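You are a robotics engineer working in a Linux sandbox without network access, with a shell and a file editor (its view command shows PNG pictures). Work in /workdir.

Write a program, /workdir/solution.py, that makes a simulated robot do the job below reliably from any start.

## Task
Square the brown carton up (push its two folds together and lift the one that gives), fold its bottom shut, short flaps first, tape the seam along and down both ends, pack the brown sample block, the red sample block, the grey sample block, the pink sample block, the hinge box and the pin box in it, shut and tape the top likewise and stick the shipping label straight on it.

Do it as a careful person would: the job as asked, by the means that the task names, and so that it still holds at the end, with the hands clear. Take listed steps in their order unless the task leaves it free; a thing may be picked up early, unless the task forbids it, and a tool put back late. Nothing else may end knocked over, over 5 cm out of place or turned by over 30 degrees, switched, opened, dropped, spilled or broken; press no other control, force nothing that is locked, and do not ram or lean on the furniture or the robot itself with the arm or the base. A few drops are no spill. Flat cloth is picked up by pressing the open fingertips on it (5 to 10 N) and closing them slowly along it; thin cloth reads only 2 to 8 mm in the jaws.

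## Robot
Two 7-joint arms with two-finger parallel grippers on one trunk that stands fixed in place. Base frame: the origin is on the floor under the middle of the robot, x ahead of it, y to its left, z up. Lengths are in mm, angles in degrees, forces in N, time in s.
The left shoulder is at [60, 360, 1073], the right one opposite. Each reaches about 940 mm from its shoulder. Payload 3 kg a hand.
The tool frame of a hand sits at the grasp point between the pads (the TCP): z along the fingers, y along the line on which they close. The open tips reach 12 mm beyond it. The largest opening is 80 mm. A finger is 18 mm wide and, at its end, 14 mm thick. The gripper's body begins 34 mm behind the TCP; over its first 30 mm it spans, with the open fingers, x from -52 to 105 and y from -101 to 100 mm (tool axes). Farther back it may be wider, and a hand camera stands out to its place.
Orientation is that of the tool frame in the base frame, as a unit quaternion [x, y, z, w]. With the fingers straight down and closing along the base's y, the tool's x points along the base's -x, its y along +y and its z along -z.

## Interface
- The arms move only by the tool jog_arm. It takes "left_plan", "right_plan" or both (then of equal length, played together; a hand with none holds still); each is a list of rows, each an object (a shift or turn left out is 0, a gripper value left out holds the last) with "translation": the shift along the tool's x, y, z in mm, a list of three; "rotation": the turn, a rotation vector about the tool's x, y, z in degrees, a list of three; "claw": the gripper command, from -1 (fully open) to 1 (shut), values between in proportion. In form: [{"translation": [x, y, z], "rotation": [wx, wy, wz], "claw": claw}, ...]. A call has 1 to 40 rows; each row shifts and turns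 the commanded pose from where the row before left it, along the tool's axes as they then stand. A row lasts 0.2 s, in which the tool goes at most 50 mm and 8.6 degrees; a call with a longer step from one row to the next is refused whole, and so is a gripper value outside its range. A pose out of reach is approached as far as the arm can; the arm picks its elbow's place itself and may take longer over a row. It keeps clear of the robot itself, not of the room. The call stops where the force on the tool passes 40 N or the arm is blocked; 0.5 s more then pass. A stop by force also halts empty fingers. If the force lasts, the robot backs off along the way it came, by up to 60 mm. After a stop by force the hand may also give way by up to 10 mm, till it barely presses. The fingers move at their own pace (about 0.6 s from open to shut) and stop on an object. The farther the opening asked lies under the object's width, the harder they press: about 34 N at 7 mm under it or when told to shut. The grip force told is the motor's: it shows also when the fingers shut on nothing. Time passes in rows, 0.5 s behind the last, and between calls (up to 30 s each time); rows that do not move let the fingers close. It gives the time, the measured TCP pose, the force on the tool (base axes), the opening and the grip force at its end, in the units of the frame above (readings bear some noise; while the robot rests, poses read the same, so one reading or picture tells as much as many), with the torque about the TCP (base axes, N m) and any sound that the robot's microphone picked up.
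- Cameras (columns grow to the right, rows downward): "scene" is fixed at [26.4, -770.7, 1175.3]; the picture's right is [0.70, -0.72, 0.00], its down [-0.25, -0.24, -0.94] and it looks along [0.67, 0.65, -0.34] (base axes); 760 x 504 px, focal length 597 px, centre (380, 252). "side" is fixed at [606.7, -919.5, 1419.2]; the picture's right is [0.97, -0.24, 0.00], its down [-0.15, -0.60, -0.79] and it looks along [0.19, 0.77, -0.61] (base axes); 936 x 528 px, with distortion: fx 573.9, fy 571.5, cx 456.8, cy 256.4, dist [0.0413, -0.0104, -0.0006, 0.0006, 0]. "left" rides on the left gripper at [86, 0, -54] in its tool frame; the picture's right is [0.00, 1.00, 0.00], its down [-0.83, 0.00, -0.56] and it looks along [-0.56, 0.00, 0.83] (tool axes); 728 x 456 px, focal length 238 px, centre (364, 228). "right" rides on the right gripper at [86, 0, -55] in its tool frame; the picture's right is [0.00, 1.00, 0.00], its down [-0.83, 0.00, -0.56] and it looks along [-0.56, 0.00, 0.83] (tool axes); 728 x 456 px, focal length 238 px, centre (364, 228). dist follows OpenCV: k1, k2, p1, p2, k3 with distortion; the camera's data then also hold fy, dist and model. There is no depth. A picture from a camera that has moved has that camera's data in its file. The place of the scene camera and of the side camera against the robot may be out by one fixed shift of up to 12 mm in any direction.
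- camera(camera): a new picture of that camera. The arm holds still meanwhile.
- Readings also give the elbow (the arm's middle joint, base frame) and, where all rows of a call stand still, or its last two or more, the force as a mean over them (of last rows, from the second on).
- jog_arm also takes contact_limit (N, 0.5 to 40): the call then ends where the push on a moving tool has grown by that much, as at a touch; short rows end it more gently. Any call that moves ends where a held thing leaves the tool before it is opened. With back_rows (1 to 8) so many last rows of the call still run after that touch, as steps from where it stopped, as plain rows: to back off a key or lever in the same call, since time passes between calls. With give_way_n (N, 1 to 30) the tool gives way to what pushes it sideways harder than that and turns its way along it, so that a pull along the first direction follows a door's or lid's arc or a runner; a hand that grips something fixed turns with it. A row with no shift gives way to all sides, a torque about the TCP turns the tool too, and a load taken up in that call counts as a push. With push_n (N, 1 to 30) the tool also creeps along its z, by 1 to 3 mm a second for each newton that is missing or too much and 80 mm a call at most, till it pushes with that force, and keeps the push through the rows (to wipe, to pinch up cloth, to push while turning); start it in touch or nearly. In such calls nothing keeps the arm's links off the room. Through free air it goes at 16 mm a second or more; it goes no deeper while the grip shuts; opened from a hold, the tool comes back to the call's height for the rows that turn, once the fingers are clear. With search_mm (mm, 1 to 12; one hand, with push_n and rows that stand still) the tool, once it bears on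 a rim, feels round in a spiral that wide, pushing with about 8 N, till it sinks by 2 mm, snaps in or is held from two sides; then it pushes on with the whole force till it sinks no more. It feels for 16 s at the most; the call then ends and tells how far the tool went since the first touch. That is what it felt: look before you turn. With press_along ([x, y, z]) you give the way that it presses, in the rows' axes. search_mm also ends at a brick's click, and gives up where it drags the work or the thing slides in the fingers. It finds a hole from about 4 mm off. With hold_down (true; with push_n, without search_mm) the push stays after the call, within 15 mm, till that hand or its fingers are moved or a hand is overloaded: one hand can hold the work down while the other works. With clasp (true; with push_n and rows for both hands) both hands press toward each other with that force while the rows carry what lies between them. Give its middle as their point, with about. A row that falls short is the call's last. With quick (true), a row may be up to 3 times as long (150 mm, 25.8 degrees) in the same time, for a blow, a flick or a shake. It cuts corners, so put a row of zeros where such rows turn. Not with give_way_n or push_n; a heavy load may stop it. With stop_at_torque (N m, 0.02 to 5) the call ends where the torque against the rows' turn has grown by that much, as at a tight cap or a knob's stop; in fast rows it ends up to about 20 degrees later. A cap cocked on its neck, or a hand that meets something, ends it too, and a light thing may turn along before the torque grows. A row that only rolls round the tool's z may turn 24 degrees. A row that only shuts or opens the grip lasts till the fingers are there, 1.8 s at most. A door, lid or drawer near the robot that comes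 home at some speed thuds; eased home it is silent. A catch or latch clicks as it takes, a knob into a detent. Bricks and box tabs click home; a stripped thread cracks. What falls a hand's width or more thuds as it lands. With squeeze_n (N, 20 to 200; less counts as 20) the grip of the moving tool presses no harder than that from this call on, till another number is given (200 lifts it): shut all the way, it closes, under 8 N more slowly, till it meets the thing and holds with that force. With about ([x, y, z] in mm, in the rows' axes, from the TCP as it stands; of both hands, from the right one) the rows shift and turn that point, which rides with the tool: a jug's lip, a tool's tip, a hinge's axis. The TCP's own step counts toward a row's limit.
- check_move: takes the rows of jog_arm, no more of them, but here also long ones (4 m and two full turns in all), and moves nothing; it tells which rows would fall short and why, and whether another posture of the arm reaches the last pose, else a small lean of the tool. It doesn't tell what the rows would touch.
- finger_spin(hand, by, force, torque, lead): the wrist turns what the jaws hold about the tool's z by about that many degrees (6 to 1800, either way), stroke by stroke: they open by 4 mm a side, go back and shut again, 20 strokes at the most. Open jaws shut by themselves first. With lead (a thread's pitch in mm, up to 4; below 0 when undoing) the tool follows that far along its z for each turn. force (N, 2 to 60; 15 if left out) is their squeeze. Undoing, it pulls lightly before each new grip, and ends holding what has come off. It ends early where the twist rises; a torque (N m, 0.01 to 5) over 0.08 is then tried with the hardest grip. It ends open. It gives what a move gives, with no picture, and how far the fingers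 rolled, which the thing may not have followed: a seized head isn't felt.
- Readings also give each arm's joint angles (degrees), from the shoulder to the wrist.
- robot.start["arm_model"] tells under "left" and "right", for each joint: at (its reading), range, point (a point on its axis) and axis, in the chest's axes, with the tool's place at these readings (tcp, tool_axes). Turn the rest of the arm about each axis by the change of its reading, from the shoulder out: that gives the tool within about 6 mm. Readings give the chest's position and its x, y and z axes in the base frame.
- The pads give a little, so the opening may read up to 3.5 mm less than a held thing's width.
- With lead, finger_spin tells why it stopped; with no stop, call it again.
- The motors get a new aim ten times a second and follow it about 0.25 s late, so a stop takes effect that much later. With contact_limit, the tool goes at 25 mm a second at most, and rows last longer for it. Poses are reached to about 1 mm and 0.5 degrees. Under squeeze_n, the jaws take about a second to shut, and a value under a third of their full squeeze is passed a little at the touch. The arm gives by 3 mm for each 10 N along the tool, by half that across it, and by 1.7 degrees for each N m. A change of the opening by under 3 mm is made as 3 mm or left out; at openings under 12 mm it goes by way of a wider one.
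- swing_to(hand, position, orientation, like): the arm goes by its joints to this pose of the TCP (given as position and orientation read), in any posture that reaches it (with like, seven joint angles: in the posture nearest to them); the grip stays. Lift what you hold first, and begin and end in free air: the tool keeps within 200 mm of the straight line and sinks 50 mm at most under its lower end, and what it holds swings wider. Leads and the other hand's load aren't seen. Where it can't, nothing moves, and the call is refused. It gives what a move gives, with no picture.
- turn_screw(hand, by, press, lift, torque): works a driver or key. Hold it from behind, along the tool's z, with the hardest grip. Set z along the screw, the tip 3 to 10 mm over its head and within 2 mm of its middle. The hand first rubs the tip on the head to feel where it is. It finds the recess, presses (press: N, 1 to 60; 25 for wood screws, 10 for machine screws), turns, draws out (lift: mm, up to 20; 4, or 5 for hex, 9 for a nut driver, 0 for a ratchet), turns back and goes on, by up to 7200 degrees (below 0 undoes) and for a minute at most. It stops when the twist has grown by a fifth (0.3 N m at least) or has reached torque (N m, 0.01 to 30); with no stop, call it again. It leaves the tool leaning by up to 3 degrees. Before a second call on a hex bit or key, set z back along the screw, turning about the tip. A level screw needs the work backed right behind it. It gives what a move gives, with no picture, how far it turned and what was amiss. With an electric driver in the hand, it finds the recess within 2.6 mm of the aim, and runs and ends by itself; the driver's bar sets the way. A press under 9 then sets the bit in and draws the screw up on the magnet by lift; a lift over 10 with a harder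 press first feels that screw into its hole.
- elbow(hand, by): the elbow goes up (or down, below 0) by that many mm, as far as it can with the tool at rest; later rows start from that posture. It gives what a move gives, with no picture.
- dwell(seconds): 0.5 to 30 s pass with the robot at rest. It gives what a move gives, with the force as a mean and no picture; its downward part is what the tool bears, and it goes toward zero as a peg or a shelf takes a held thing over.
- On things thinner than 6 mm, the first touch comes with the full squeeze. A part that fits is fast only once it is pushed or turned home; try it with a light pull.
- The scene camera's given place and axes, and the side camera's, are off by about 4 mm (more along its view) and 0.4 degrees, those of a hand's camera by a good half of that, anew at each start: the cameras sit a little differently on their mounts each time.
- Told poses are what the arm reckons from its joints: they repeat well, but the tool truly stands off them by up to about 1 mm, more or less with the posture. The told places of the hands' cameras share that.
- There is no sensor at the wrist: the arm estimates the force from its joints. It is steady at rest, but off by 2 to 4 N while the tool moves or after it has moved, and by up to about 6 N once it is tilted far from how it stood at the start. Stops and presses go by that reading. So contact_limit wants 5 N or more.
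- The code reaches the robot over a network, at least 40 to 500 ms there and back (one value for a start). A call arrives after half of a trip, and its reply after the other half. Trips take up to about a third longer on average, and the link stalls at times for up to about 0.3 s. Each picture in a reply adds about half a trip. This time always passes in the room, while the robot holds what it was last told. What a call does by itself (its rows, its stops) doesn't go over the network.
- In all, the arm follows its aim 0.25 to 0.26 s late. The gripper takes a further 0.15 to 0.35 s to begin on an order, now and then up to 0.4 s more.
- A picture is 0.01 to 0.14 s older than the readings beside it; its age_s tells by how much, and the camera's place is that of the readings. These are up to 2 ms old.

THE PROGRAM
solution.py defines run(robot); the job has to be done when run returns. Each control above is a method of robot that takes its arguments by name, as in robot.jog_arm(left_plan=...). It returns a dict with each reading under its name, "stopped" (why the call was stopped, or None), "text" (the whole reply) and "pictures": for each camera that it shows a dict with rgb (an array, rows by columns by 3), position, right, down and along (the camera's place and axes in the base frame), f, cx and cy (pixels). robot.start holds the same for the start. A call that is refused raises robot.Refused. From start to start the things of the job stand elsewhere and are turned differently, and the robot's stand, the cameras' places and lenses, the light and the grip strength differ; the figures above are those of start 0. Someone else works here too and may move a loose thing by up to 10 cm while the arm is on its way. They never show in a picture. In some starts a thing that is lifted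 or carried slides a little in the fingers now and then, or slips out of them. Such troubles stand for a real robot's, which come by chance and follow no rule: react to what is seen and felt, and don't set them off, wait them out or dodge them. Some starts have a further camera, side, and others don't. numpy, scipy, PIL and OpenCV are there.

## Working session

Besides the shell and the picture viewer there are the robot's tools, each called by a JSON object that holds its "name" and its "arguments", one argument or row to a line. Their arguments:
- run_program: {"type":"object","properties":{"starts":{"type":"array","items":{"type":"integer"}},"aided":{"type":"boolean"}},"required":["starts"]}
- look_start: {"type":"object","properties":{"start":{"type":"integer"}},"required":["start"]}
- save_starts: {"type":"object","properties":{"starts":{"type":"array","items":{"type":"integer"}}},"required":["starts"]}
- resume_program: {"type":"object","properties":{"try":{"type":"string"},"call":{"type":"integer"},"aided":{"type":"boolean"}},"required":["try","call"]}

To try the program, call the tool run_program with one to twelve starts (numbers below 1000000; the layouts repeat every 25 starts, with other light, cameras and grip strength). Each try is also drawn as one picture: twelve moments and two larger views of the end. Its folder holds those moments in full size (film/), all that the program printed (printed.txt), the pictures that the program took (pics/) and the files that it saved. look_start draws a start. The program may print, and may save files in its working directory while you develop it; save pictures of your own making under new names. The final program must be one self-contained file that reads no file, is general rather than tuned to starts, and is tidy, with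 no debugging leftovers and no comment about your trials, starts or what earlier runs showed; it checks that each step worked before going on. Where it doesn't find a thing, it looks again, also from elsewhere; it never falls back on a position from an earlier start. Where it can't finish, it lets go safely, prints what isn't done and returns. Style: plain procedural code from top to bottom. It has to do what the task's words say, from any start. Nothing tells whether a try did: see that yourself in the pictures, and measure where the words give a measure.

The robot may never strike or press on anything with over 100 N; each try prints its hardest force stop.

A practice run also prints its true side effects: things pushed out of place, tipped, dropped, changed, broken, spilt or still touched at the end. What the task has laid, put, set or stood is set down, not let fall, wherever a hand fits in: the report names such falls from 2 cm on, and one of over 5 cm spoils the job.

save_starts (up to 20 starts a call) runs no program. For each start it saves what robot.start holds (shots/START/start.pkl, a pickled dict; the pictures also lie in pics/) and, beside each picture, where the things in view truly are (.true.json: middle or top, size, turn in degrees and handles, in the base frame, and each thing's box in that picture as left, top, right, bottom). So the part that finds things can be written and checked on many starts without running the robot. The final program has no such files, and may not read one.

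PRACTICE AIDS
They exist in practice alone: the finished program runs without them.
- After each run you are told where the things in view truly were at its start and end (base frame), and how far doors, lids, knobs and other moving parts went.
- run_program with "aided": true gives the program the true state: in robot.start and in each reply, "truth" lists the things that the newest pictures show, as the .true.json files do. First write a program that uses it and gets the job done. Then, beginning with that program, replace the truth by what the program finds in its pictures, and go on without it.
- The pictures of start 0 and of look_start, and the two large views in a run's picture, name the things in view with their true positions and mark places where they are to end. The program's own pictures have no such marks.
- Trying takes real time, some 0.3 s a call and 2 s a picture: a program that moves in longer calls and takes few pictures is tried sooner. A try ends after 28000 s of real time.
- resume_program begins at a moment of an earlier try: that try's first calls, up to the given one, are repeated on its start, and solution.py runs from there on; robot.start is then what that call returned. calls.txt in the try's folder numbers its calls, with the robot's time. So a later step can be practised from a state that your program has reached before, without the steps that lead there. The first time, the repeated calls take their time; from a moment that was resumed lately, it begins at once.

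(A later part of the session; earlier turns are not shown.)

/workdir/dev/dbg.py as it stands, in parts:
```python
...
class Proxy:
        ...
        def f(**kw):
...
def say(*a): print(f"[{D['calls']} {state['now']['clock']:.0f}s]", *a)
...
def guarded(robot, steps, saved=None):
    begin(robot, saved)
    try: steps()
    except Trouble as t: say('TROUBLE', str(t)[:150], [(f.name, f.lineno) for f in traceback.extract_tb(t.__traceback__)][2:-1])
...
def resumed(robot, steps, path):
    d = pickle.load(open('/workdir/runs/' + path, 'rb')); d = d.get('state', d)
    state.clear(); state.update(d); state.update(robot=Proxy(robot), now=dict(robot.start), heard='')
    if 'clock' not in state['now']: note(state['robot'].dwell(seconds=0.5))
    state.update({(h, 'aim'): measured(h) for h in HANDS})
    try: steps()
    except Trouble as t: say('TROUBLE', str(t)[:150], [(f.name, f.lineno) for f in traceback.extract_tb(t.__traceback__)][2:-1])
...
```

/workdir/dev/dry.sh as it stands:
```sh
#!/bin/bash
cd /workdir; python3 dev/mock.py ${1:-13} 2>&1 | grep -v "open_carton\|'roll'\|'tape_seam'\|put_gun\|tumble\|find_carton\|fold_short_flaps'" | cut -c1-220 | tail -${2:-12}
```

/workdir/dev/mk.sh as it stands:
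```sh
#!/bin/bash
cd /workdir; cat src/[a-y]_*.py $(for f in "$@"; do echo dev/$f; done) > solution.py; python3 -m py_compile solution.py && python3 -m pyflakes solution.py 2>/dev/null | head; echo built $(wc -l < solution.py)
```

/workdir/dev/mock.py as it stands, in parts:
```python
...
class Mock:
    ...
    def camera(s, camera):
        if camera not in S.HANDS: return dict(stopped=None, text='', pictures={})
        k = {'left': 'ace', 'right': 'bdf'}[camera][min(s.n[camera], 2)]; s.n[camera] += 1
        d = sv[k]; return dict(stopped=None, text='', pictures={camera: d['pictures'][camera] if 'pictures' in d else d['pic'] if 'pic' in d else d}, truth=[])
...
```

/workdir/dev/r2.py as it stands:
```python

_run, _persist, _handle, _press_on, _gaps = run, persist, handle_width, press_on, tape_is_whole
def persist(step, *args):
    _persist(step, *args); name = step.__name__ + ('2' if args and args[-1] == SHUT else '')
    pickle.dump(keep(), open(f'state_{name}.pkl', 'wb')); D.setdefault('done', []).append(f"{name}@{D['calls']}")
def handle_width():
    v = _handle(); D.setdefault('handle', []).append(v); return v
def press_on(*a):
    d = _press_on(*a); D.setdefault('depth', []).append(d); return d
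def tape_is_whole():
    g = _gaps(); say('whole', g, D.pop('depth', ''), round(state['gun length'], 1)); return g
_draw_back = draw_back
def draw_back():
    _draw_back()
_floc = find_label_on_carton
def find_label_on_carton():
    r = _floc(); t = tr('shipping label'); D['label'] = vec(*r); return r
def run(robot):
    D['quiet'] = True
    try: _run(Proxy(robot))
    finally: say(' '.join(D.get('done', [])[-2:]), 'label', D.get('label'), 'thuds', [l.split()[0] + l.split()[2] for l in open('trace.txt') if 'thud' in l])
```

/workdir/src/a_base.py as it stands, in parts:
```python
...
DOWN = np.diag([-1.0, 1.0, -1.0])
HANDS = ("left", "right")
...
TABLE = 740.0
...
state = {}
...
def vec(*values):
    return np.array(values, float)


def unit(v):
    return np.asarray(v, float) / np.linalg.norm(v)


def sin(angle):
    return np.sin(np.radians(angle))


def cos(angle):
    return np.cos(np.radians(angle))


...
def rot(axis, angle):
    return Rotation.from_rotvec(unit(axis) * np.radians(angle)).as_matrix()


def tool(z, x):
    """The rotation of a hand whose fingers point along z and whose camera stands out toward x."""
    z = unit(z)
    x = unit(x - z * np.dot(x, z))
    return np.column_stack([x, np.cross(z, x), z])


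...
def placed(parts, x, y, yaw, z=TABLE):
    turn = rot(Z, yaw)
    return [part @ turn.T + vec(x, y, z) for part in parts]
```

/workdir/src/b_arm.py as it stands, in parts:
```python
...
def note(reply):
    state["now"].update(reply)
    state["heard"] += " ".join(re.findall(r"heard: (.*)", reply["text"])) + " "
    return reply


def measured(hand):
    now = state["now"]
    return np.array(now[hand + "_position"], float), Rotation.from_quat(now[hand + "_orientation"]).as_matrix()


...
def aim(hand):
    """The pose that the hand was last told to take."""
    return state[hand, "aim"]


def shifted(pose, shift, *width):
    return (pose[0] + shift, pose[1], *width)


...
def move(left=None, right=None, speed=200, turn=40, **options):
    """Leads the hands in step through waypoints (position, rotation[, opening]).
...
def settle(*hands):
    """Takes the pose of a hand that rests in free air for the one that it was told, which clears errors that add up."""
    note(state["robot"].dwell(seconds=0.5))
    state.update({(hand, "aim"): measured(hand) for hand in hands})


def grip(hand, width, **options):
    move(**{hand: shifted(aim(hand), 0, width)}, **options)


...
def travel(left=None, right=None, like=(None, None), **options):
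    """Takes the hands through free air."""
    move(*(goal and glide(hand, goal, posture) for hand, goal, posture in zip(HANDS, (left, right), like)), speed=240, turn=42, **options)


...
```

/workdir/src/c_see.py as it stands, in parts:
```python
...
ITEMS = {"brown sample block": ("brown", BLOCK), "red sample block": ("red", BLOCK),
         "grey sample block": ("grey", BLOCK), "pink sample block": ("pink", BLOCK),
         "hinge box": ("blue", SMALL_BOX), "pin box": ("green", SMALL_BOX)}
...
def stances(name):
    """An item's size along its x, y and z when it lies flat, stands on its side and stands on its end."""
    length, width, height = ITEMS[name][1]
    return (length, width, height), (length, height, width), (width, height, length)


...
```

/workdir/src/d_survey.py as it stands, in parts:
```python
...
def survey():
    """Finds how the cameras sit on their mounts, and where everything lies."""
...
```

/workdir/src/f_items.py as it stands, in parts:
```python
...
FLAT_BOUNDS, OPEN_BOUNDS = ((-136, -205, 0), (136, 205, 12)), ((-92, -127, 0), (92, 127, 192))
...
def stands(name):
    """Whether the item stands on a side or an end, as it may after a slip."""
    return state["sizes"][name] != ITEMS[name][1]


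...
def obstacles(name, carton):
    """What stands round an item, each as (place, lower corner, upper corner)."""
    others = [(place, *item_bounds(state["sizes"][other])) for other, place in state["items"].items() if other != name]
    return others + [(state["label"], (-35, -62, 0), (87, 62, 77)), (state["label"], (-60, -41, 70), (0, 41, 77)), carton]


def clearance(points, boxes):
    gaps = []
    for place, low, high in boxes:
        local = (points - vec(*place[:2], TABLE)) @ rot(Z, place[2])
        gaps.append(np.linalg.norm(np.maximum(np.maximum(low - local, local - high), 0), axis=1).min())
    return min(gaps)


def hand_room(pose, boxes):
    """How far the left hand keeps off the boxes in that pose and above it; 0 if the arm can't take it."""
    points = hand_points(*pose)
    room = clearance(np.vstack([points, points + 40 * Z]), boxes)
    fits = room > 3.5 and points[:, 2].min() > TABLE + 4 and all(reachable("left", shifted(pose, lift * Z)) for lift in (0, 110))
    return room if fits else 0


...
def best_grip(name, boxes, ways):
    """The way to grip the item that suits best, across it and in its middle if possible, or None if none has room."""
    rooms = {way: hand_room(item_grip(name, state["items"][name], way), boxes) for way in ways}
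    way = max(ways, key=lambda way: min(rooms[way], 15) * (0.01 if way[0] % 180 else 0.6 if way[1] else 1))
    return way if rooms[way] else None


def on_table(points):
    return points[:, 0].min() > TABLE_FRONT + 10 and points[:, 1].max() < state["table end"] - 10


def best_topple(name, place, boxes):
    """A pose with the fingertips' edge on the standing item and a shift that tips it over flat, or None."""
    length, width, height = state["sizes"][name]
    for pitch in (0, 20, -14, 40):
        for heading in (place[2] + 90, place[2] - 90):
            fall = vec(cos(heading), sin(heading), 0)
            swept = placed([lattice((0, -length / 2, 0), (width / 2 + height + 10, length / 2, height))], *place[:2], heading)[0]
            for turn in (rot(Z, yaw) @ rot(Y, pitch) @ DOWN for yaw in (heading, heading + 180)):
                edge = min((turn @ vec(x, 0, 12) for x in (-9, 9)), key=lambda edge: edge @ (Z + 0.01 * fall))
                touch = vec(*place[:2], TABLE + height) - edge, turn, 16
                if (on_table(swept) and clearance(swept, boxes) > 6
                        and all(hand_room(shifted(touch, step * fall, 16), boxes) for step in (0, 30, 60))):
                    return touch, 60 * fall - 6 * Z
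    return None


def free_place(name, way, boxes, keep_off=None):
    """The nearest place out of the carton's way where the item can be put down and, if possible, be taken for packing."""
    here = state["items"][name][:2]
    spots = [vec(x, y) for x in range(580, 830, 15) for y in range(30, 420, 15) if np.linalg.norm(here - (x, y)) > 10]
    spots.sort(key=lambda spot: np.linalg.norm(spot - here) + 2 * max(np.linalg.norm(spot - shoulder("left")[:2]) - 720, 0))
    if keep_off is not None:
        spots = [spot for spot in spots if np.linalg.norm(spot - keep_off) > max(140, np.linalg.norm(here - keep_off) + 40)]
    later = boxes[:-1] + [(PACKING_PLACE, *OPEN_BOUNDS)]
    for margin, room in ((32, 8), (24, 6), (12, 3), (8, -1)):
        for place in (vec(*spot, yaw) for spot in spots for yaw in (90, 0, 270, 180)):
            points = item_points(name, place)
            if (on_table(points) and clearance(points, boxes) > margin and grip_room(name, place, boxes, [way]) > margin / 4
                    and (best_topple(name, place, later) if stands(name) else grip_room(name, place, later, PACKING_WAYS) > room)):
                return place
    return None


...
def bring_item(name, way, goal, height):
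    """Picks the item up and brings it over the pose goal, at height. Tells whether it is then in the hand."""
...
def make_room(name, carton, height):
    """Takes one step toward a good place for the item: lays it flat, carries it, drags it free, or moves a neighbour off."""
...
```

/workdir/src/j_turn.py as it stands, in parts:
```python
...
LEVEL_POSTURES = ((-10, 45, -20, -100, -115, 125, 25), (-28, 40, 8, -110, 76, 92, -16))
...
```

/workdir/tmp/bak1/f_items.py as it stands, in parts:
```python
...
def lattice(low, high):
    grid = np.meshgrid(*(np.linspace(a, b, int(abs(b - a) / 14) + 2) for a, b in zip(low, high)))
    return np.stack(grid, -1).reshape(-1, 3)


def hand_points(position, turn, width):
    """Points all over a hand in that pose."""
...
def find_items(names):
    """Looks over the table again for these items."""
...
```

{"name": "run_program", "arguments": {
  "starts": [23,5,13,6],
  "aided": true
}}

```text
start 23: the program ran to its end; ended at 350 s after 206 calls; force stops 0; side effects: hinge box was let fall 4 cm into its place; picture: runs/084_start23/film.png
truly, at the start (base frame, mm): brown carton middle [765.0, -216.0, 742.0], turned -90.0 degrees; sample block middle [649.0, 92.0, 751.0], turned -85.0 degrees; brown carton inside top [720.0, -216.0, 828.0], turned -90.0 degrees; sample block middle [725.0, 97.0, 751.0], turned -74.0 degrees; sample block middle [736.0, 212.0, 751.0], turned 95.0 degrees; sample block middle [723.0, -18.0, 751.0], turned 82.0 degrees; hinge box middle [630.0, 192.0, 756.0], turned 66.0 degrees; pin box middle [851.0, 168.0, 756.0], turned 33.0 degrees; shipping label middle [806.0, 10.0, 815.0], turned -90.0 degrees; brown carton left bottom flap middle [675.0, -180.0, 749.0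], turned to 0.0 degrees (shut 90.0, open 0.0); brown carton front bottom flap middle [671.0, -215.0, 742.0], turned to 0.0 degrees (shut 90.0, open 0.0); brown carton back bottom flap middle [670.0, -385.0, 752.0], turned to 0.0 degrees (shut 90.0, open 0.0); brown carton left wall middle [765.0, -181.0, 749.0], turned to 2.0 degrees (shut 90.0, open 0.0); brown carton right bottom flap middle [674.0, -420.0, 745.0], turned to -0.0 degrees (shut 90.0, open 0.0); brown carton back wall middle [764.0, -386.0, 752.0], turned to 178.0 degrees (shut 90.0, open 0.0); brown carton right wall middle [764.0, -421.0, 745.0], turned to 2.0 degrees (shut 90.0, open 0.0)
truly, at the end (base frame, mm): 
truly, parts that move: brown carton left bottom flap turns from 90 (shut) to 0 (open) degrees: 0 at the start, 0 to 0 on the way, 0 at the end; brown carton front bottom flap turns from 90 (shut) to 0 (open) degrees: 0 at the start, 0 to 0 on the way, 0 at the end; brown carton back bottom flap turns from 90 (shut) to 0 (open) degrees: 0 at the start, 0 to 0 on the way, 0 at the end; brown carton left wall turns from 90 (shut) to 0 (open) degrees: 2 at the start, 2 to 2 on the way, 2 at the end; brown carton right bottom flap turns from 90 (shut) to 0 (open) degrees: -0 at the start, -0 to -0 on the way, -0 at the end; brown carton back wall turns from 90 (shut) to 0 (open) degrees: 178 at the start, 178 to 178 on the way, 178 at the end; brown carton right wall turns from 90 (shut) to 0 (open) degrees: 2 at the start, 2 to 2 on the way, 2 at the end; brown carton right top flap turns from 90 (shut) to 0 (open) degrees: -0 at the start, -0 to -0 on the way, -0 at the end
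[28 46s] grey  h22/22 e7 t180
[96 157s] hinge h45/44 e4 t90 > T0 h45/44 e5 t90 > T0 h45/44 e5 t90 > T0 h32/32 e5 t0
[115 189s] grey  h22/22 e6 t0
[168 271s] red s h70/70 e6 t90 > M h70/70 e1 t90 > T0 h22/22 e6 t0
[187 312s] grey  h22/?
[187 312s] pin b no way
[187 312s] pin b no way
[187 312s] pink  no way
[206 349s] brown h22/?

start 5: the program ran to its end; ended at 333 s after 194 calls; force stops 0; side effects: hinge box was let fall 3 cm into its place; pin box was let fall 4 cm into its place; picture: runs/084_start5/film.png
truly, at the start (base frame, mm): brown carton middle [737.0, -156.0, 742.0], turned -99.0 degrees; sample block middle [624.0, 94.0, 751.0], turned -86.0 degrees; brown carton inside top [693.0, -149.0, 828.0], turned -99.0 degrees; sample block middle [572.0, 218.0, 751.0], turned 78.0 degrees; sample block middle [877.0, 221.0, 751.0], turned -134.0 degrees; sample block middle [748.0, 270.0, 751.0], turned 76.0 degrees; hinge box middle [737.0, 92.0, 756.0], turned 106.0 degrees; pin box middle [665.0, 251.0, 756.0], turned -68.0 degrees; shipping label middle [907.0, 81.0, 815.0], turned -111.0 degrees; brown carton back bottom flap middle [618.0, -310.0, 752.0], turned to 0.0 degrees (shut 90.0, open 0.0); brown carton front bottom flap middle [644.0, -142.0, 742.0], turned to 0.0 degrees (shut 90.0, open 0.0); brown carton left bottom flap middle [653.0, -108.0, 749.0], turned to 0.0 degrees (shut 90.0, open 0.0); brown carton back wall middle [711.0, -324.0, 752.0], turned to 178.0 degrees (shut 90.0, open 0.0); brown carton right bottom flap middle [617.0, -345.0, 745.0], turned to -0.0 degrees (shut 90.0, open 0.0); brown carton left wall middle [742.0, -121.0, 749.0], turned to 2.0 degrees (shut 90.0, open 0.0); brown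 carton right wall middle [706.0, -359.0, 745.0], turned to 2.0 degrees (shut 90.0, open 0.0)
truly, at the end (base frame, mm): brown carton middle [737.0, -156.0, 742.0], turned -99.0 degrees; sample block middle [625.0, 91.0, 751.0], turned -86.0 degrees; brown carton inside top [693.0, -149.0, 828.0], turned -99.0 degrees; sample block middle [739.0, 461.0, 751.0], turned 19.0 degrees; sample block middle [877.0, 221.0, 751.0], turned -134.0 degrees; sample block middle [737.0, 184.0, 751.0], turned 18.0 degrees; hinge box middle [665.0, 383.0, 756.0], turned -152.0 degrees; pin box middle [611.0, 239.0, 756.0], turned 32.0 degrees; shipping label middle [907.0, 81.0, 815.0], turned -111.0 degrees; brown carton back wall middle [711.0, -324.0, 752.0], turned to 178.0 degrees (shut 90.0, open 0.0); brown carton right wall middle [706.0, -359.0, 745.0], turned to 2.0 degrees (shut 90.0, open 0.0); brown carton back bottom flap middle [618.0, -310.0, 752.0], turned to 0.0 degrees (shut 90.0, open 0.0); brown carton right bottom flap middle [617.0, -345.0, 745.0], turned to -0.0 degrees (shut 90.0, open 0.0); brown carton back top flap middle [804.0, -338.0, 752.0], turned to 0.0 degrees (shut 90.0, open 0.0); brown carton right top flap middle [795.0, -372.0, 745.0], turned to -0.0 degrees (shut 90.0, open 0.0); brown carton left bottom flap middle [653.0, -108.0, 749.0], turned to 0.0 degrees (shut 90.0, open 0.0)
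truly, parts that move: brown carton back bottom flap turns from 90 (shut) to 0 (open) degrees: 0 at the start, 0 to 0 on the way, 0 at the end; brown carton front bottom flap turns from 90 (shut) to 0 (open) degrees: 0 at the start, 0 to 0 on the way, 0 at the end; brown carton left bottom flap turns from 90 (shut) to 0 (open) degrees: 0 at the start, 0 to 0 on the way, 0 at the end; brown carton back wall turns from 90 (shut) to 0 (open) degrees: 178 at the start, 178 to 178 on the way, 178 at the end; brown carton right bottom flap turns from 90 (shut) to 0 (open) degrees: -0 at the start, -0 to -0 on the way, -0 at the end; brown carton left wall turns from 90 (shut) to 0 (open) degrees: 2 at the start, 2 to 2 on the way, 2 at the end; brown carton right wall turns from 90 (shut) to 0 (open) degrees: 2 at the start, 2 to 2 on the way, 2 at the end; brown carton right top flap turns from 90 (shut) to 0 (open) degrees: -0 at the start, -0 to -0 on the way, -0 at the end
[9 7s] grey  no way
[42 61s] hinge h45/44 e3 t90 > T0 h32/32 e4 t0
[42 61s] grey  no way
[61 101s] red s h22/22 e3 t180
[61 101s] grey  no way
[94 162s] pin b h72/72 e2 t90 > T0 h32/32 e2 t180
[161 270s] pin b h45/44 e2 t90 > T0 h45/44 e1 t90 > T0 h45/44 e2 t90 > T0 h32/32 e2 t0
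[180 310s] pink  h22/22 e2 t180
[194 332s] brown lost h22/22 e1 t0

start 13: the program ran to its end; ended at 344 s after 174 calls; force stops 1, the hardest at 51 N; side effects: sp pins is still touched; hinge box was let fall 2 cm into its place; pin box was let fall 4 cm into its place; picture: runs/084_start13/film.png
truly, at the start (base frame, mm): brown carton middle [740.0, -123.0, 742.0], turned -90.0 degrees; sample block middle [619.0, 150.0, 751.0], turned -170.0 degrees; brown carton inside top [695.0, -123.0, 828.0], turned -90.0 degrees; sample block middle [591.0, 262.0, 751.0], turned 110.0 degrees; sample block middle [785.0, 60.0, 751.0], turned 94.0 degrees; sample block middle [670.0, 77.0, 751.0], turned -177.0 degrees; hinge box middle [667.0, 296.0, 756.0], turned 96.0 degrees; pin box middle [731.0, 179.0, 756.0], turned -153.0 degrees; shipping label middle [913.0, 89.0, 815.0], turned -109.0 degrees; brown carton back bottom flap middle [646.0, -293.0, 752.0], turned to 0.0 degrees (shut 90.0, open 0.0); brown carton right bottom flap middle [650.0, -328.0, 745.0], turned to -0.0 degrees (shut 90.0, open 0.0); brown carton back wall middle [740.0, -293.0, 752.0], turned to 178.0 degrees (shut 90.0, open 0.0); brown carton front bottom flap middle [646.0, -123.0, 742.0], turned to 0.0 degrees (shut 90.0, open 0.0); brown carton left bottom flap middle [650.0, -88.0, 749.0], turned to 0.0 degrees (shut 90.0, open 0.0); brown carton right wall middle [740.0, -328.0, 745.0], turned to 2.0 degrees (shut 90.0, open 0.0); brown carton left wall middle [740.0, -88.0, 749.0], turned to 2.0 degrees (shut 90.0, open 0.0)
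truly, at the end (base frame, mm): brown carton middle [740.0, -123.0, 742.0], turned -90.0 degrees; sample block middle [619.0, 150.0, 751.0], turned -170.0 degrees; brown carton inside top [695.0, -123.0, 828.0], turned -90.0 degrees; sample block middle [649.0, 337.0, 751.0], turned 108.0 degrees; sample block middle [744.0, 454.0, 751.0], turned -162.0 degrees; sample block middle [670.0, 77.0, 751.0], turned -177.0 degrees; hinge box middle [624.0, 395.0, 762.0], turned 20.0 degrees; pin box middle [734.0, 182.0, 762.0], turned 18.0 degrees; shipping label middle [913.0, 89.0, 815.0], turned -109.0 degrees; label feeder middle [938.0, 80.0, 777.0], turned -109.0 degrees; brown carton left wall middle [740.0, -88.0, 749.0], turned to 2.0 degrees (shut 90.0, open 0.0); brown carton left bottom flap middle [650.0, -88.0, 749.0], turned to 0.0 degrees (shut 90.0, open 0.0); brown carton left top flap middle [830.0, -88.0, 749.0], turned to 0.0 degrees (shut 90.0, open 0.0); brown carton back bottom flap middle [646.0, -293.0, 752.0], turned to 0.0 degrees (shut 90.0, open 0.0); brown carton back wall middle [740.0, -293.0, 752.0], turned to 178.0 degrees (shut 90.0, open 0.0); brown carton right bottom flap middle [650.0, -328.0, 745.0], turned to -0.0 degrees (shut 90.0, open 0.0)
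truly, parts that move: brown carton back bottom flap turns from 90 (shut) to 0 (open) degrees: 0 at the start, 0 to 0 on the way, 0 at the end; brown carton right bottom flap turns from 90 (shut) to 0 (open) degrees: -0 at the start, -0 to -0 on the way, -0 at the end; brown carton back wall turns from 90 (shut) to 0 (open) degrees: 178 at the start, 178 to 178 on the way, 178 at the end; brown carton front bottom flap turns from 90 (shut) to 0 (open) degrees: 0 at the start, 0 to 0 on the way, 0 at the end; brown carton left bottom flap turns from 90 (shut) to 0 (open) degrees: 0 at the start, 0 to 0 on the way, 0 at the end; brown carton right wall turns from 90 (shut) to 0 (open) degrees: 2 at the start, 2 to 2 on the way, 2 at the end; brown carton left wall turns from 90 (shut) to 0 (open) degrees: 2 at the start, 2 to 2 on the way, 2 at the end; brown carton left top flap turns from 90 (shut) to 0 (open) degrees: 0 at the start, 0 to 0 on the way, 0 at the end
[28 44s] grey  h22/?
[47 86s] hinge h32/?
[82 150s] grey  h70/70 e4 t90 > T0 h22/22 e1 t180
[102 187s] red s lost h22/22 e3 t0
[121 228s] grey  h22/22 e3 t0
  ! trial ['the left wrist leant on something, up to 12 N']
  ! trial ['the left wrist leant on something, up to 10 N']
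[154 289s] pin b h72/72 e3 t90 > T0 h32/32 e3 t180
  ! trial ['the left wrist leant on something, up to 21 N']
[168 322s] pin b TROUBLE stopped in row 1 (left hand): the arm was blocked (hand on something outside); the command [('trial', 1893), ('grip', 240), ('move', 219)]
  ! back_off ['the left wrist leant on something, up to 5 N']
[174 344s] TROUBLE stopped in row 9 (left hand): the force on the tool passed its limit at 51 N (the readings are from after the stop); the commanded pose is now the mea [('back_off', 1752), ('set_item_down', 1054)]

start 6: the program ran to its end; ended at 433 s after 235 calls; force stops 0; side effects: sp red was dropped, not set down; sp grey was dropped, not set down; sp pink was dropped, not set down; sample block was let fall 5 cm into its place; sample block was let fall 5 cm into its place; sample block was let fall 5 cm into its place; picture: runs/084_start6/film.png
truly, at the start (base frame, mm): brown carton middle [709.0, -138.0, 742.0], turned -91.0 degrees; sample block middle [591.0, 50.0, 751.0], turned 172.0 degrees; brown carton inside top [665.0, -137.0, 828.0], turned -91.0 degrees; sample block middle [595.0, 133.0, 751.0], turned 22.0 degrees; sample block middle [685.0, 45.0, 751.0], turned -105.0 degrees; sample block middle [683.0, 146.0, 751.0], turned -80.0 degrees; hinge box middle [776.0, 91.0, 756.0], turned -72.0 degrees; pin box middle [764.0, 193.0, 756.0], turned 126.0 degrees; shipping label middle [869.0, 68.0, 815.0], turned -99.0 degrees; brown carton back bottom flap middle [611.0, -305.0, 752.0], turned to 0.0 degrees (shut 90.0, open 0.0); brown carton front bottom flap middle [615.0, -135.0, 742.0], turned to 0.0 degrees (shut 90.0, open 0.0); brown carton left bottom flap middle [620.0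, -100.0, 749.0], turned to 0.0 degrees (shut 90.0, open 0.0); brown carton right bottom flap middle [614.0, -341.0, 745.0], turned to -0.0 degrees (shut 90.0, open 0.0); brown carton back wall middle [705.0, -307.0, 752.0], turned to 178.0 degrees (shut 90.0, open 0.0); brown carton left wall middle [710.0, -103.0, 749.0], turned to 2.0 degrees (shut 90.0, open 0.0); brown carton right wall middle [704.0, -343.0, 745.0], turned to 2.0 degrees (shut 90.0, open 0.0)
truly, at the end (base frame, mm): 
truly, parts that move: brown carton back bottom flap turns from 90 (shut) to 0 (open) degrees: 0 at the start, 0 to 0 on the way, 0 at the end; brown carton front bottom flap turns from 90 (shut) to 0 (open) degrees: 0 at the start, 0 to 0 on the way, 0 at the end; brown carton left bottom flap turns from 90 (shut) to 0 (open) degrees: 0 at the start, 0 to 0 on the way, 0 at the end; brown carton right bottom flap turns from 90 (shut) to 0 (open) degrees: -0 at the start, -0 to -0 on the way, -0 at the end; brown carton back wall turns from 90 (shut) to 0 (open) degrees: 178 at the start, 178 to 178 on the way, 178 at the end; brown carton left wall turns from 90 (shut) to 0 (open) degrees: 2 at the start, 2 to 2 on the way, 2 at the end; brown carton right wall turns from 90 (shut) to 0 (open) degrees: 2 at the start, 2 to 2 on the way, 2 at the end; brown carton right top flap turns from 90 (shut) to 0 (open) degrees: -0 at the start, -0 to -0 on the way, -0 at the end
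[28 43s] grey  h22/?
[28 43s] hinge no way
[61 105s] grey  h70/70 e1 t90 > T0 h22/22 e1 t0
[80 141s] red s h22/?
[101 186s] grey  h22/?
[156 282s] pin b h72/? > M h72/? > T0 h32/?
[193 347s] pin b h45/? > T0 h32/?
[214 392s] pink  h22/?
[235 432s] brown h22/?
```

```bash
cd /workdir && grep -n -E "drag_item" runs/084_start23/trace.txt | head -8 | cut -c1-130; grep -n -E "drag_item" runs/084_start5/trace.txt | sed -n 11,22p | cut -c1-130; ls runs/084_start23/*.pkl runs/084_start5/*.pkl
cat > dev/x1.py <<'E'

def run(robot):
    def box():
        r = state['robot'].camera(camera='scene'); note(r)
        t = [t for t in r['truth'] if t['name'] == 'hinge box']
        return (vec(*t[0]['centre']), t[0]['tilt']) if t else None
    def steps():
        name = 'hinge box'; boxes = obstacles(name, (state['carton'], *FLAT_BOUNDS))
        touch, shift = best_topple(name, state['items'][name], boxes); fall = unit(vec(*shift[:2], 0))
        say(touch[0], fall, box())
        move(left=shifted(aim('left'), -1.5 * Z)); start = aim('left')
        for k in range(0, 9):
            move(left=shifted(start, k * shift / 10), speed=50); settle()
            say(k * 6, (measured('left')[0] - touch[0]) @ np.array([fall, Z]).T, vec(*state['now']['left_ft_force']) @ np.array([fall, Z]).T, box())
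    resumed(robot, steps, '084_start23/items048.pkl')
E
```

```text
39:52 96.1 drag_item [638, 239, 887] F[-2.0, 1.3, -1.3] T[-0.37, -0.03, -0.06] o16.0 q[23, 22, -11, 118, 7, 40, 117]  
40:53 97.4 drag_item [641, 242, 807] F[-1.2, 2.4, 2.8] T[-0.24, 0.04, 0.01] o16.0 q[28, 33, -16, 117, 16, 32, 110]  
41:54 99.4 drag_item [641, 242, 790] F[-0.5, 4.0, 2.9] T[-0.6, 0.02, 0.07] o16.0 q[27, 35, -15, 117, 17, 30, 109]  
42:55 101.6 drag_item [621, 299, 783] F[0.9, 0.0, -1.2] T[-0.09, 0.18, 0.04] o16.0 q[22, 32, -15, 122, 18, 27, 103]  
43:56 102.9 drag_item [620, 299, 880] F[-0.8, 1.0, -0.3] T[-0.36, 0.05, -0.11] o16.0 q[27, 20, -20, 124, 12, 37, 108]  
50:66 116.1 drag_item [580, 292, 887] F[0.5, 1.3, -1.0] T[-0.23, 0.21, 0.04] o15.6 q[8, 13, -1, 133, 0, 34, -49]  
51:67 117.7 drag_item [576, 296, 807] F[-1.2, 0.8, 0.0] T[-0.2, -0.06, 0.06] o15.6 q[9, 23, -2, 133, 2, 24, -52]  
52:68 119.7 drag_item [576, 296, 797] F[-2.2, 1.5, 6.8] T[-0.17, 0.26, 0.24] o15.6 q[9, 25, -2, 132, 2, 23, -52] stopped in row 7 
94:120 212.3 drag_item [621, 224, 887] F[-2.0, -3.2, -1.4] T[0.28, -0.21, 0.0] o16.5 q[10, 20, 3, 122, -2, 38, -43]  
95:121 213.8 drag_item [620, 223, 808] F[-0.4, -1.8, -1.7] T[0.07, 0.05, 0.05] o16.5 q[11, 30, 3, 121, -3, 30, -42]  
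96:122 215.8 drag_item [620, 223, 797] F[-0.6, -1.5, -1.1] T[0.1, -0.1, -0.02] o16.5 q[11, 31, 3, 120, -3, 29, -42] stopped in row
97:123 218.0 drag_item [591, 272, 797] F[1.1, -4.0, 12.6] T[-0.06, -0.12, -0.07] o16.5 q[6, 27, 3, 129, -3, 24, -47]  
98:124 219.4 drag_item [588, 274, 880] F[-1.6, -0.7, -2.6] T[0.06, -0.17, 0.02] o16.5 q[5, 15, 4, 130, -2, 35, -48]  
106:136 234.7 drag_item [600, 259, 886] F[-1.9, -0.6, -0.4] T[0.07, -0.15, -0.04] o16.1 q[2, 16, 8, 127, -4, 37, -44]  
107:137 236.3 drag_item [601, 256, 806] F[-0.9, -2.3, -0.8] T[0.24, 0.06, 0.0] o16.1 q[3, 27, 7, 126, -6, 27, -42]  
108:138 238.3 drag_item [601, 256, 797] F[-1.2, -2.0, -0.4] T[0.25, -0.08, -0.02] o16.1 q[4, 28, 7, 126, -7, 26, -42] stopped in r
109:139 240.5 drag_item [634, 206, 797] F[-2.4, 2.8, 12.7] T[-0.08, 0.29, -0.08] o16.1 q[8, 33, 7, 117, -7, 30, -38]  
110:140 241.9 drag_item [633, 205, 880] F[-2.7, -3.0, -1.4] T[0.28, -0.22, -0.05] o16.1 q[6, 23, 9, 118, -5, 39, -39]  
118:152 256.8 drag_item [624, 221, 887] F[-1.6, -1.6, -1.6] T[0.13, -0.11, -0.02] o16.2 q[3, 21, 11, 121, -6, 39, -40]  
119:153 258.4 drag_item [623, 221, 806] F[-1.4, -0.1, 0.1] T[-0.07, -0.14, -0.01] o16.2 q[4, 30, 9, 120, -9, 30, -38]  
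runs/084_start23/items028.pkl
runs/084_start23/items047.pkl
runs/084_start23/items061.pkl
runs/084_start23/items075.pkl
runs/084_start23/items096.pkl
runs/084_start23/items115.pkl
runs/084_start23/items134.pkl
runs/084_start23/items154.pkl
runs/084_start23/items168.pkl
runs/084_start5/items028.pkl
runs/084_start5/items042.pkl
runs/084_start5/items061.pkl
runs/084_start5/items080.pkl
runs/084_start5/items094.pkl
runs/084_start5/items115.pkl
runs/084_start5/items131.pkl
runs/084_start5/items147.pkl
runs/084_start5/items161.pkl
runs/084_start5/items180.pkl
runs/084_start5/items194.pkl
```

```bash
cd /workdir && python3 - <<'E'
s=open('src/f_items.py').read()
a=s.index('def best_topple'); b=s.index('def free_place')
s=s[:a]+'''def best_topple(name, place, boxes):
    """A pose with the fingertips on the edge of the standing item and a shift that tips it over flat, or None."""
    length, width, height = state["sizes"][name]
    for pitch in (0, 20, -14, 40):
        for heading in (place[2] + 90, place[2] - 90):
            fall = vec(cos(heading), sin(heading), 0)
            swept = placed([lattice((0, -length / 2, 0), (width / 2 + height + 10, length / 2, height))], *place[:2], heading)[0]
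            for turn in (rot(Z, yaw) @ rot(Y, pitch) @ DOWN for yaw in (heading, heading + 180)):
                tip = min((turn @ vec(x, 0, 12) for x in (-9, 9)), key=lambda edge: edge @ (Z + 0.01 * fall))
                touch = vec(*place[:2], TABLE + height) + (width / 2 - 9) * fall - tip, turn, 16
                shift = 55 * fall - 9 * Z
                if on_table(swept) and clearance(swept, boxes) > 6 and all(hand_room(shifted(touch, k * shift, 16), boxes) for k in (0, 0.5, 1)):
                    return touch, shift
    return None


'''+s[b:]
open('src/f_items.py','w').write(s)
E
cat > dev/x1.py <<'E'

def run(robot):
    def check(name):
        r = state['robot'].camera(camera='left'); note(r)
        return f"h{state['sizes'][name][2]} {state['items'][name].round()}"
    def trial(k, name, box):
        boxes = obstacles(name, box)
        for _ in range(3):
            way = best_grip(name, obstacles(name, box), ((90, 0), (270, 0)))
            if way: break
            make_room(name, box, 880)
        if way is None: return say(name[:5], 'no way')
        R = tool(vec(0.35, -1, -0.12), Z)
        spots = [vec(x, y, TABLE + 66) for x in range(640, 730, 15) for y in range(200, 330, 10)]
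        spot = max(spots, key=lambda s: min(clearance(s[None] - 36 * Z, boxes) - 35, 3 * clearance(hand_points(s, R, 80)[::3], boxes), state['table end'] - s[1] - 30))
        if not bring_item(name, way, (spot, DOWN), 930): return say(name[:5], 'lost', check(name))
        travel(left=(spot + 130 * Z, R), like=LEVEL_POSTURES); move(left=(spot, R), speed=100); grip('left', 80); state['left', 'load'] = None
        move(left=(spot + 130 * Z, R)); travel(left=(vec(670, 110, 1030), DOWN, 80))
        find_items(); log = [check(name)]
        for _ in range(4):
            if not stands(name): break
            top = best_topple(name, state['items'][name], obstacles(name, box))
            make_room(name, box, 880)
            log.append((f"T{np.degrees(np.arccos(-top[0][1][2, 2])):.0f} " if top else 'M ') + check(name))
        say(name[:5], ' > '.join(log))
    def steps():
        for h in HANDS: state[h, 'load'] = None
        state['shape'] = None
        survey(); box = (state['carton'], *FLAT_BOUNDS)
        for k, name in enumerate([list(ITEMS)[i] for i in (4, 4, 4, 4, 5, 5, 5)]):
            try: trial(k, name, box)
            except Trouble as t:
                return say(name[:5], 'TROUBLE', str(t)[:90], [(f.name, f.lineno) for f in traceback.extract_tb(t.__traceback__)][1:4])
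    guarded(robot, steps)
E
bash dev/mk.sh dbg.py x1.py
```

```text
built 1906
```

{"name": "run_program", "arguments": {
  "starts": [23,5,16]
}}

```text
start 23: the program ran to its end; ended at 482 s after 290 calls; force stops 0; side effects: hinge box was let fall 4 cm into its place; picture: runs/085_start23/film.png
truly, at the start (base frame, mm): brown carton middle [765.0, -216.0, 742.0], turned -90.0 degrees; sample block middle [649.0, 92.0, 751.0], turned -85.0 degrees; brown carton inside top [720.0, -216.0, 828.0], turned -90.0 degrees; sample block middle [725.0, 97.0, 751.0], turned -74.0 degrees; sample block middle [736.0, 212.0, 751.0], turned 95.0 degrees; sample block middle [723.0, -18.0, 751.0], turned 82.0 degrees; hinge box middle [630.0, 192.0, 756.0], turned 66.0 degrees; pin box middle [851.0, 168.0, 756.0], turned 33.0 degrees; shipping label middle [806.0, 10.0, 815.0], turned -90.0 degrees; brown carton left bottom flap middle [675.0, -180.0, 749.0], turned to 0.0 degrees (shut 90.0, open 0.0); brown carton front bottom flap middle [671.0, -215.0, 742.0], turned to 0.0 degrees (shut 90.0, open 0.0); brown carton back bottom flap middle [670.0, -385.0, 752.0], turned to 0.0 degrees (shut 90.0, open 0.0); brown carton left wall middle [765.0, -181.0, 749.0], turned to 2.0 degrees (shut 90.0, open 0.0); brown carton right bottom flap middle [674.0, -420.0, 745.0], turned to -0.0 degrees (shut 90.0, open 0.0); brown carton back wall middle [764.0, -386.0, 752.0], turned to 178.0 degrees (shut 90.0, open 0.0); brown carton right wall middle [764.0, -421.0, 745.0], turned to 2.0 degrees (shut 90.0, open 0.0)
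truly, at the end (base frame, mm): 
truly, parts that move: brown carton left bottom flap turns from 90 (shut) to 0 (open) degrees: 0 at the start, 0 to 0 on the way, 0 at the end; brown carton front bottom flap turns from 90 (shut) to 0 (open) degrees: 0 at the start, 0 to 0 on the way, 0 at the end; brown carton back bottom flap turns from 90 (shut) to 0 (open) degrees: 0 at the start, 0 to 0 on the way, 0 at the end; brown carton left wall turns from 90 (shut) to 0 (open) degrees: 2 at the start, 2 to 2 on the way, 2 at the end; brown carton right bottom flap turns from 90 (shut) to 0 (open) degrees: -0 at the start, -0 to -0 on the way, -0 at the end; brown carton back wall turns from 90 (shut) to 0 (open) degrees: 178 at the start, 178 to 178 on the way, 178 at the end; brown carton right wall turns from 90 (shut) to 0 (open) degrees: 2 at the start, 2 to 2 on the way, 2 at the end; brown carton right top flap turns from 90 (shut) to 0 (open) degrees: -0 at the start, -0 to -0 on the way, -0 at the end
[41 71s] hinge h45 [640. 308.  20.] > T0 h32 [629. 338.  20.]
[64 112s] hinge h32 [640. 312. 197.]
[94 160s] hinge h32 [642. 302.  21.]
[126 221s] hinge h45 [644. 297.  22.] > T0 h32 [632. 325.  23.]
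[188 313s] pin b h45 [714. 289.  18.] > M h45 [730. 315.  90.] > T0 h32 [763. 311.  91.]
[238 403s] pin b h45 [720. 278.  21.] > M h45 [745. 300.   0.] > T0 h32 [746. 325. 180.]
[290 481s] pin b h45 [714. 293.  24.] > M h45 [730. 315.  90.] > T0 h32 [763. 310.  90.]

start 5: the program ran to its end; ended at 432 s after 255 calls; force stops 0; side effects: none; picture: runs/085_start5/film.png
truly, at the start (base frame, mm): brown carton middle [737.0, -156.0, 742.0], turned -99.0 degrees; sample block middle [624.0, 94.0, 751.0], turned -86.0 degrees; brown carton inside top [693.0, -149.0, 828.0], turned -99.0 degrees; sample block middle [572.0, 218.0, 751.0], turned 78.0 degrees; sample block middle [877.0, 221.0, 751.0], turned -134.0 degrees; sample block middle [748.0, 270.0, 751.0], turned 76.0 degrees; hinge box middle [737.0, 92.0, 756.0], turned 106.0 degrees; pin box middle [665.0, 251.0, 756.0], turned -68.0 degrees; shipping label middle [907.0, 81.0, 815.0], turned -111.0 degrees; brown carton back bottom flap middle [618.0, -310.0, 752.0], turned to 0.0 degrees (shut 90.0, open 0.0); brown carton front bottom flap middle [644.0, -142.0, 742.0], turned to 0.0 degrees (shut 90.0, open 0.0); brown carton left bottom flap middle [653.0, -108.0, 749.0], turned to 0.0 degrees (shut 90.0, open 0.0); brown carton back wall middle [711.0, -324.0, 752.0], turned to 178.0 degrees (shut 90.0, open 0.0); brown carton right bottom flap middle [617.0, -345.0, 745.0], turned to -0.0 degrees (shut 90.0, open 0.0); brown carton left wall middle [742.0, -121.0, 749.0], turned to 2.0 degrees (shut 90.0, open 0.0); brown carton right wall middle [706.0, -359.0, 745.0], turned to 2.0 degrees (shut 90.0, open 0.0)
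truly, at the end (base frame, mm): 
truly, parts that move: brown carton back bottom flap turns from 90 (shut) to 0 (open) degrees: 0 at the start, 0 to 0 on the way, 0 at the end; brown carton front bottom flap turns from 90 (shut) to 0 (open) degrees: 0 at the start, 0 to 0 on the way, 0 at the end; brown carton left bottom flap turns from 90 (shut) to 0 (open) degrees: 0 at the start, 0 to 0 on the way, 0 at the end; brown carton back wall turns from 90 (shut) to 0 (open) degrees: 178 at the start, 178 to 178 on the way, 178 at the end; brown carton right bottom flap turns from 90 (shut) to 0 (open) degrees: -0 at the start, -0 to -0 on the way, -0 at the end; brown carton left wall turns from 90 (shut) to 0 (open) degrees: 2 at the start, 2 to 2 on the way, 2 at the end; brown carton right wall turns from 90 (shut) to 0 (open) degrees: 2 at the start, 2 to 2 on the way, 2 at the end; brown carton right top flap turns from 90 (shut) to 0 (open) degrees: -0 at the start, -0 to -0 on the way, -0 at the end
[41 65s] hinge h45 [640. 324.  20.] > T0 h32 [630. 351.  19.]
[55 88s] hinge lost h32 [628. 351. 197.]
[91 153s] hinge h45 [641. 320.  23.] > T0 h32 [629. 352.  23.]
[105 177s] hinge lost h32 [628. 354.  24.]
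[155 260s] pin b h45 [657. 196.  22.] > M h45 [670. 180.   0.] > T0 h32 [671. 210.   0.]
[205 344s] pin b h45 [659. 194. 203.] > M h45 [670. 195.   0.] > T0 h32 [671. 225.  -0.]
[255 430s] pin b h45 [654. 205. 201.] > M h45 [670. 180.   0.] > T0 h32 [671. 210.   0.]

start 16: the program ran to its end; ended at 626 s after 343 calls; force stops 1, the hardest at 40 N; side effects: none; picture: runs/085_start16/film.png
truly, at the start (base frame, mm): brown carton middle [735.0, -105.0, 742.0], turned -90.0 degrees; sample block middle [676.0, 275.0, 751.0], turned 176.0 degrees; brown carton inside top [690.0, -105.0, 828.0], turned -90.0 degrees; sample block middle [597.0, 145.0, 751.0], turned 132.0 degrees; sample block middle [681.0, 95.0, 751.0], turned -93.0 degrees; sample block middle [814.0, 250.0, 751.0], turned 127.0 degrees; hinge box middle [761.0, 95.0, 756.0], turned -88.0 degrees; pin box middle [591.0, 282.0, 756.0], turned 88.0 degrees; shipping label middle [865.0, 125.0, 815.0], turned -90.0 degrees; brown carton front bottom flap middle [641.0, -105.0, 742.0], turned to 0.0 degrees (shut 90.0, open 0.0); brown carton left bottom flap middle [645.0, -70.0, 749.0], turned to 0.0 degrees (shut 90.0, open 0.0); brown carton back bottom flap middle [641.0, -275.0, 752.0], turned to 0.0 degrees (shut 90.0, open 0.0); brown carton left wall middle [735.0, -70.0, 749.0], turned to 2.0 degrees (shut 90.0, open 0.0); brown carton right bottom flap middle [645.0, -310.0, 745.0], turned to -0.0 degrees (shut 90.0, open 0.0); brown carton back wall middle [735.0, -275.0, 752.0], turned to 178.0 degrees (shut 90.0, open 0.0); brown carton right wall middle [735.0, -311.0, 745.0], turned to 2.0 degrees (shut 90.0, open 0.0)
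truly, at the end (base frame, mm): 
truly, parts that move: brown carton front bottom flap turns from 90 (shut) to 0 (open) degrees: 0 at the start, 0 to 0 on the way, 0 at the end; brown carton left bottom flap turns from 90 (shut) to 0 (open) degrees: 0 at the start, 0 to 0 on the way, 0 at the end; brown carton back bottom flap turns from 90 (shut) to 0 (open) degrees: 0 at the start, 0 to 0 on the way, 0 at the end; brown carton left wall turns from 90 (shut) to 0 (open) degrees: 2 at the start, 2 to 2 on the way, 2 at the end; brown carton right bottom flap turns from 90 (shut) to 0 (open) degrees: -0 at the start, -0 to -0 on the way, -0 at the end; brown carton back wall turns from 90 (shut) to 0 (open) degrees: 178 at the start, 178 to 178 on the way, 178 at the end; brown carton right wall turns from 90 (shut) to 0 (open) degrees: 2 at the start, 2 to 2 on the way, 2 at the end; brown carton left top flap turns from 90 (shut) to 0 (open) degrees: 0 at the start, 0 to 0 on the way, 0 at the end
[71 119s] hinge h45 [635. 206.  20.] > M h45 [670. 360.   0.] > T0 h32 [670. 393. 180.]
[123 213s] hinge h45 [640. 205.  20.] > M h45 [670. 360.   0.] > T0 h32 [671. 393.  -0.]
[173 316s] hinge h45 [641. 206.  24.] > M h45 [685. 360.   0.] > T0 h32 [688. 390. 180.]
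[189 343s] hinge lost h32 [683. 349.  19.]
[239 437s] pin b h45 [641. 215.  17.] > M h45 [595. 405.   0.] > T0 h32 [595. 431.   0.]
[291 531s] pin b h45 [641. 212.  17.] > M h45 [775. 360.  90.] > T0 h32 [808. 361. -90.]
[343 624s] pin b h45 [637. 214.  23.] > M h45 [580. 405.  90.] > T0 h32 [608. 404.  90.]
```

```bash
cd /workdir && sed -n '/^4[2-9] /p;/^5[0-4] /p' runs/085_start5/trace.txt | cut -c1-210; echo; sed -n '/^17[4-9] /p;/^18[0-8] /p' runs/085_start16/trace.txt | cut -c1-230; grep -n "passed its" runs/085_start16/trace.txt | cut -c1-200; ls runs/085_start5/pics | grep -E "^0[56].*left.png" | tr '\n' ' '; ls runs/085_start16/pics | grep -E "^2[01].*left.png" | tr '\n' ' '
```

```text
42 70.9 approach_item [629, 350, 930] F[-1.7, -1.2, -0.5] T[0.13, -0.14, 0.0] o80.0 q[18, 15, -17, 122, 6, 44, 106]  
43 71.9 approach_item [629, 351, 858] F[-2.7, -2.2, -0.2] T[0.3, -0.27, -0.01] o80.0 q[16, 23, -15, 123, 10, 35, 104]  
44 73.0 settle   
46 74.6 bring_item [629, 353, 796] F[-1.3, -0.5, -1.8] T[0.12, -0.08, -0.05] o80.0 q[14, 31, -13, 122, 13, 28, 101]  
47 76.4 bring_item [629, 353, 768] F[-0.8, -1.8, -0.2] T[0.23, -0.02, 0.03] o80.0 q[13, 35, -12, 121, 15, 26, 100]  
48 77.8 bring_item [629, 353, 768] F[-0.5, -1.7, -0.1] T[0.22, 0.0, 0.03] o71.1 q[13, 35, -12, 121, 15, 26, 100]  
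49 78.8 bring_item [629, 353, 782] F[0.7, -2.0, -3.0] T[0.2, 0.09, 0.03] o71.1 q[14, 33, -12, 122, 14, 27, 100]  
50 80.3 bring_item [629, 354, 906] F[-3.7, -1.4, -1.2] T[0.17, -0.38, 0.03] o51.7 q[18, 18, -18, 123, 8, 41, 105] stopped in row 4 (left hand): the held thing left the tool; the commanded pose is now the  
51 81.2 bring_item [629, 353, 930] F[-1.6, -0.6, -0.2] T[0.11, -0.08, -0.04] o27.2 q[18, 15, -18, 123, 6, 43, 106]  
52 82.5 pictures [629, 353, 990] F[0.1, -1.3, -0.2] T[0.16, 0.02, -0.03] o0.0 q[19, 9, -19, 120, 4, 51, 108]  
53 87.7 pictures [669, 110, 1029] F[-1.4, 1.2, -2.2] T[-0.22, -0.05, 0.04] o80.0 q[20, 26, 2, 87, 2, 74, 21]  

174 322.3 approach_item [687, 390, 930] F[-0.3, -0.4, -1.6] T[0.03, -0.13, 0.03] o80.0 q[-2, 23, 0, 109, 0, 48, -93]  
175 323.6 approach_item [687, 390, 858] F[1.6, 0.3, 0.2] T[0.07, 0.07, 0.06] o80.0 q[-3, 30, 0, 110, 0, 40, -93]  
176 324.9 settle   
178 327.0 bring_item [687, 390, 796] F[-0.2, -0.7, 3.1] T[0.06, -0.1, 0.08] o80.0 q[-3, 37, 0, 109, 0, 34, -93]  
179 328.9 bring_item [687, 390, 768] F[-1.4, 2.5, 2.1] T[-0.2, -0.21, 0.0] o80.0 q[-3, 41, 0, 108, 0, 31, -93]  
180 330.5 bring_item [687, 390, 768] F[-2.4, 2.6, 3.8] T[-0.29, -0.38, 0.01] o70.8 q[-3, 41, 0, 108, 0, 31, -93]  
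181 331.7 bring_item [687, 390, 783] F[-0.4, 2.1, -3.4] T[-0.25, -0.14, -0.09] o70.8 q[-3, 39, 1, 109, 0, 32, -93]  
182 333.3 bring_item [685, 390, 929] F[1.1, 0.1, -2.6] T[0.02, 0.02, 0.13] o70.8 q[-4, 23, 2, 110, -1, 48, -93]  
183 335.3 bring_item [678, 329, 930] F[1.7, 0.6, 0.2] T[0.01, 0.11, 0.0] o49.9 q[6, 21, -3, 112, 2, 47, -61] stopped in row 5 (left hand): the held thing left the tool; the commanded pose is now the  heard: thud
184 338.5 bring_item [640, 200, 930] F[1.5, 1.0, 0.1] T[-0.16, 0.13, 0.12] o0.0 q[23, 19, -8, 115, 4, 46, 13]  
185 339.8 settle   
186 341.2 pictures [640, 200, 990] F[0.2, -0.9, 0.4] T[0.04, -0.09, -0.01] o0.0 q[23, 14, -8, 113, 3, 53, 14]  
187 342.8 pictures [670, 110, 1029] F[0.1, 1.4, -1.4] T[-0.13, -0.08, 0.04] o80.0 q[26, 27, -5, 86, 5, 75, 20]  
9:16 24.2 drag_item [762, 94, 786] F[-1.2, 2.0, 4.4] T[-0.04, -0.23, 0.02] o15.6 q[19, 53, 2, 85, -13, 30, 31] stopped in row 7 (left hand): the force on the tool passed its limit at 40 N (the reading
050_left.png 055_left.png 067_left.png 068_left.png 206_left.png 207_left.png 212_left.png 
```

```bash
cd /workdir
bash dev/mk.sh dbg.py r2.py && bash dev/dry.sh 13 2>&1 | tail -2 | cut -c1-200
```

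```text
built 1893
[398 791s] whole False [0, 0, 0, 0, 0] 175.0
The carton is packed, taped and labelled.
```

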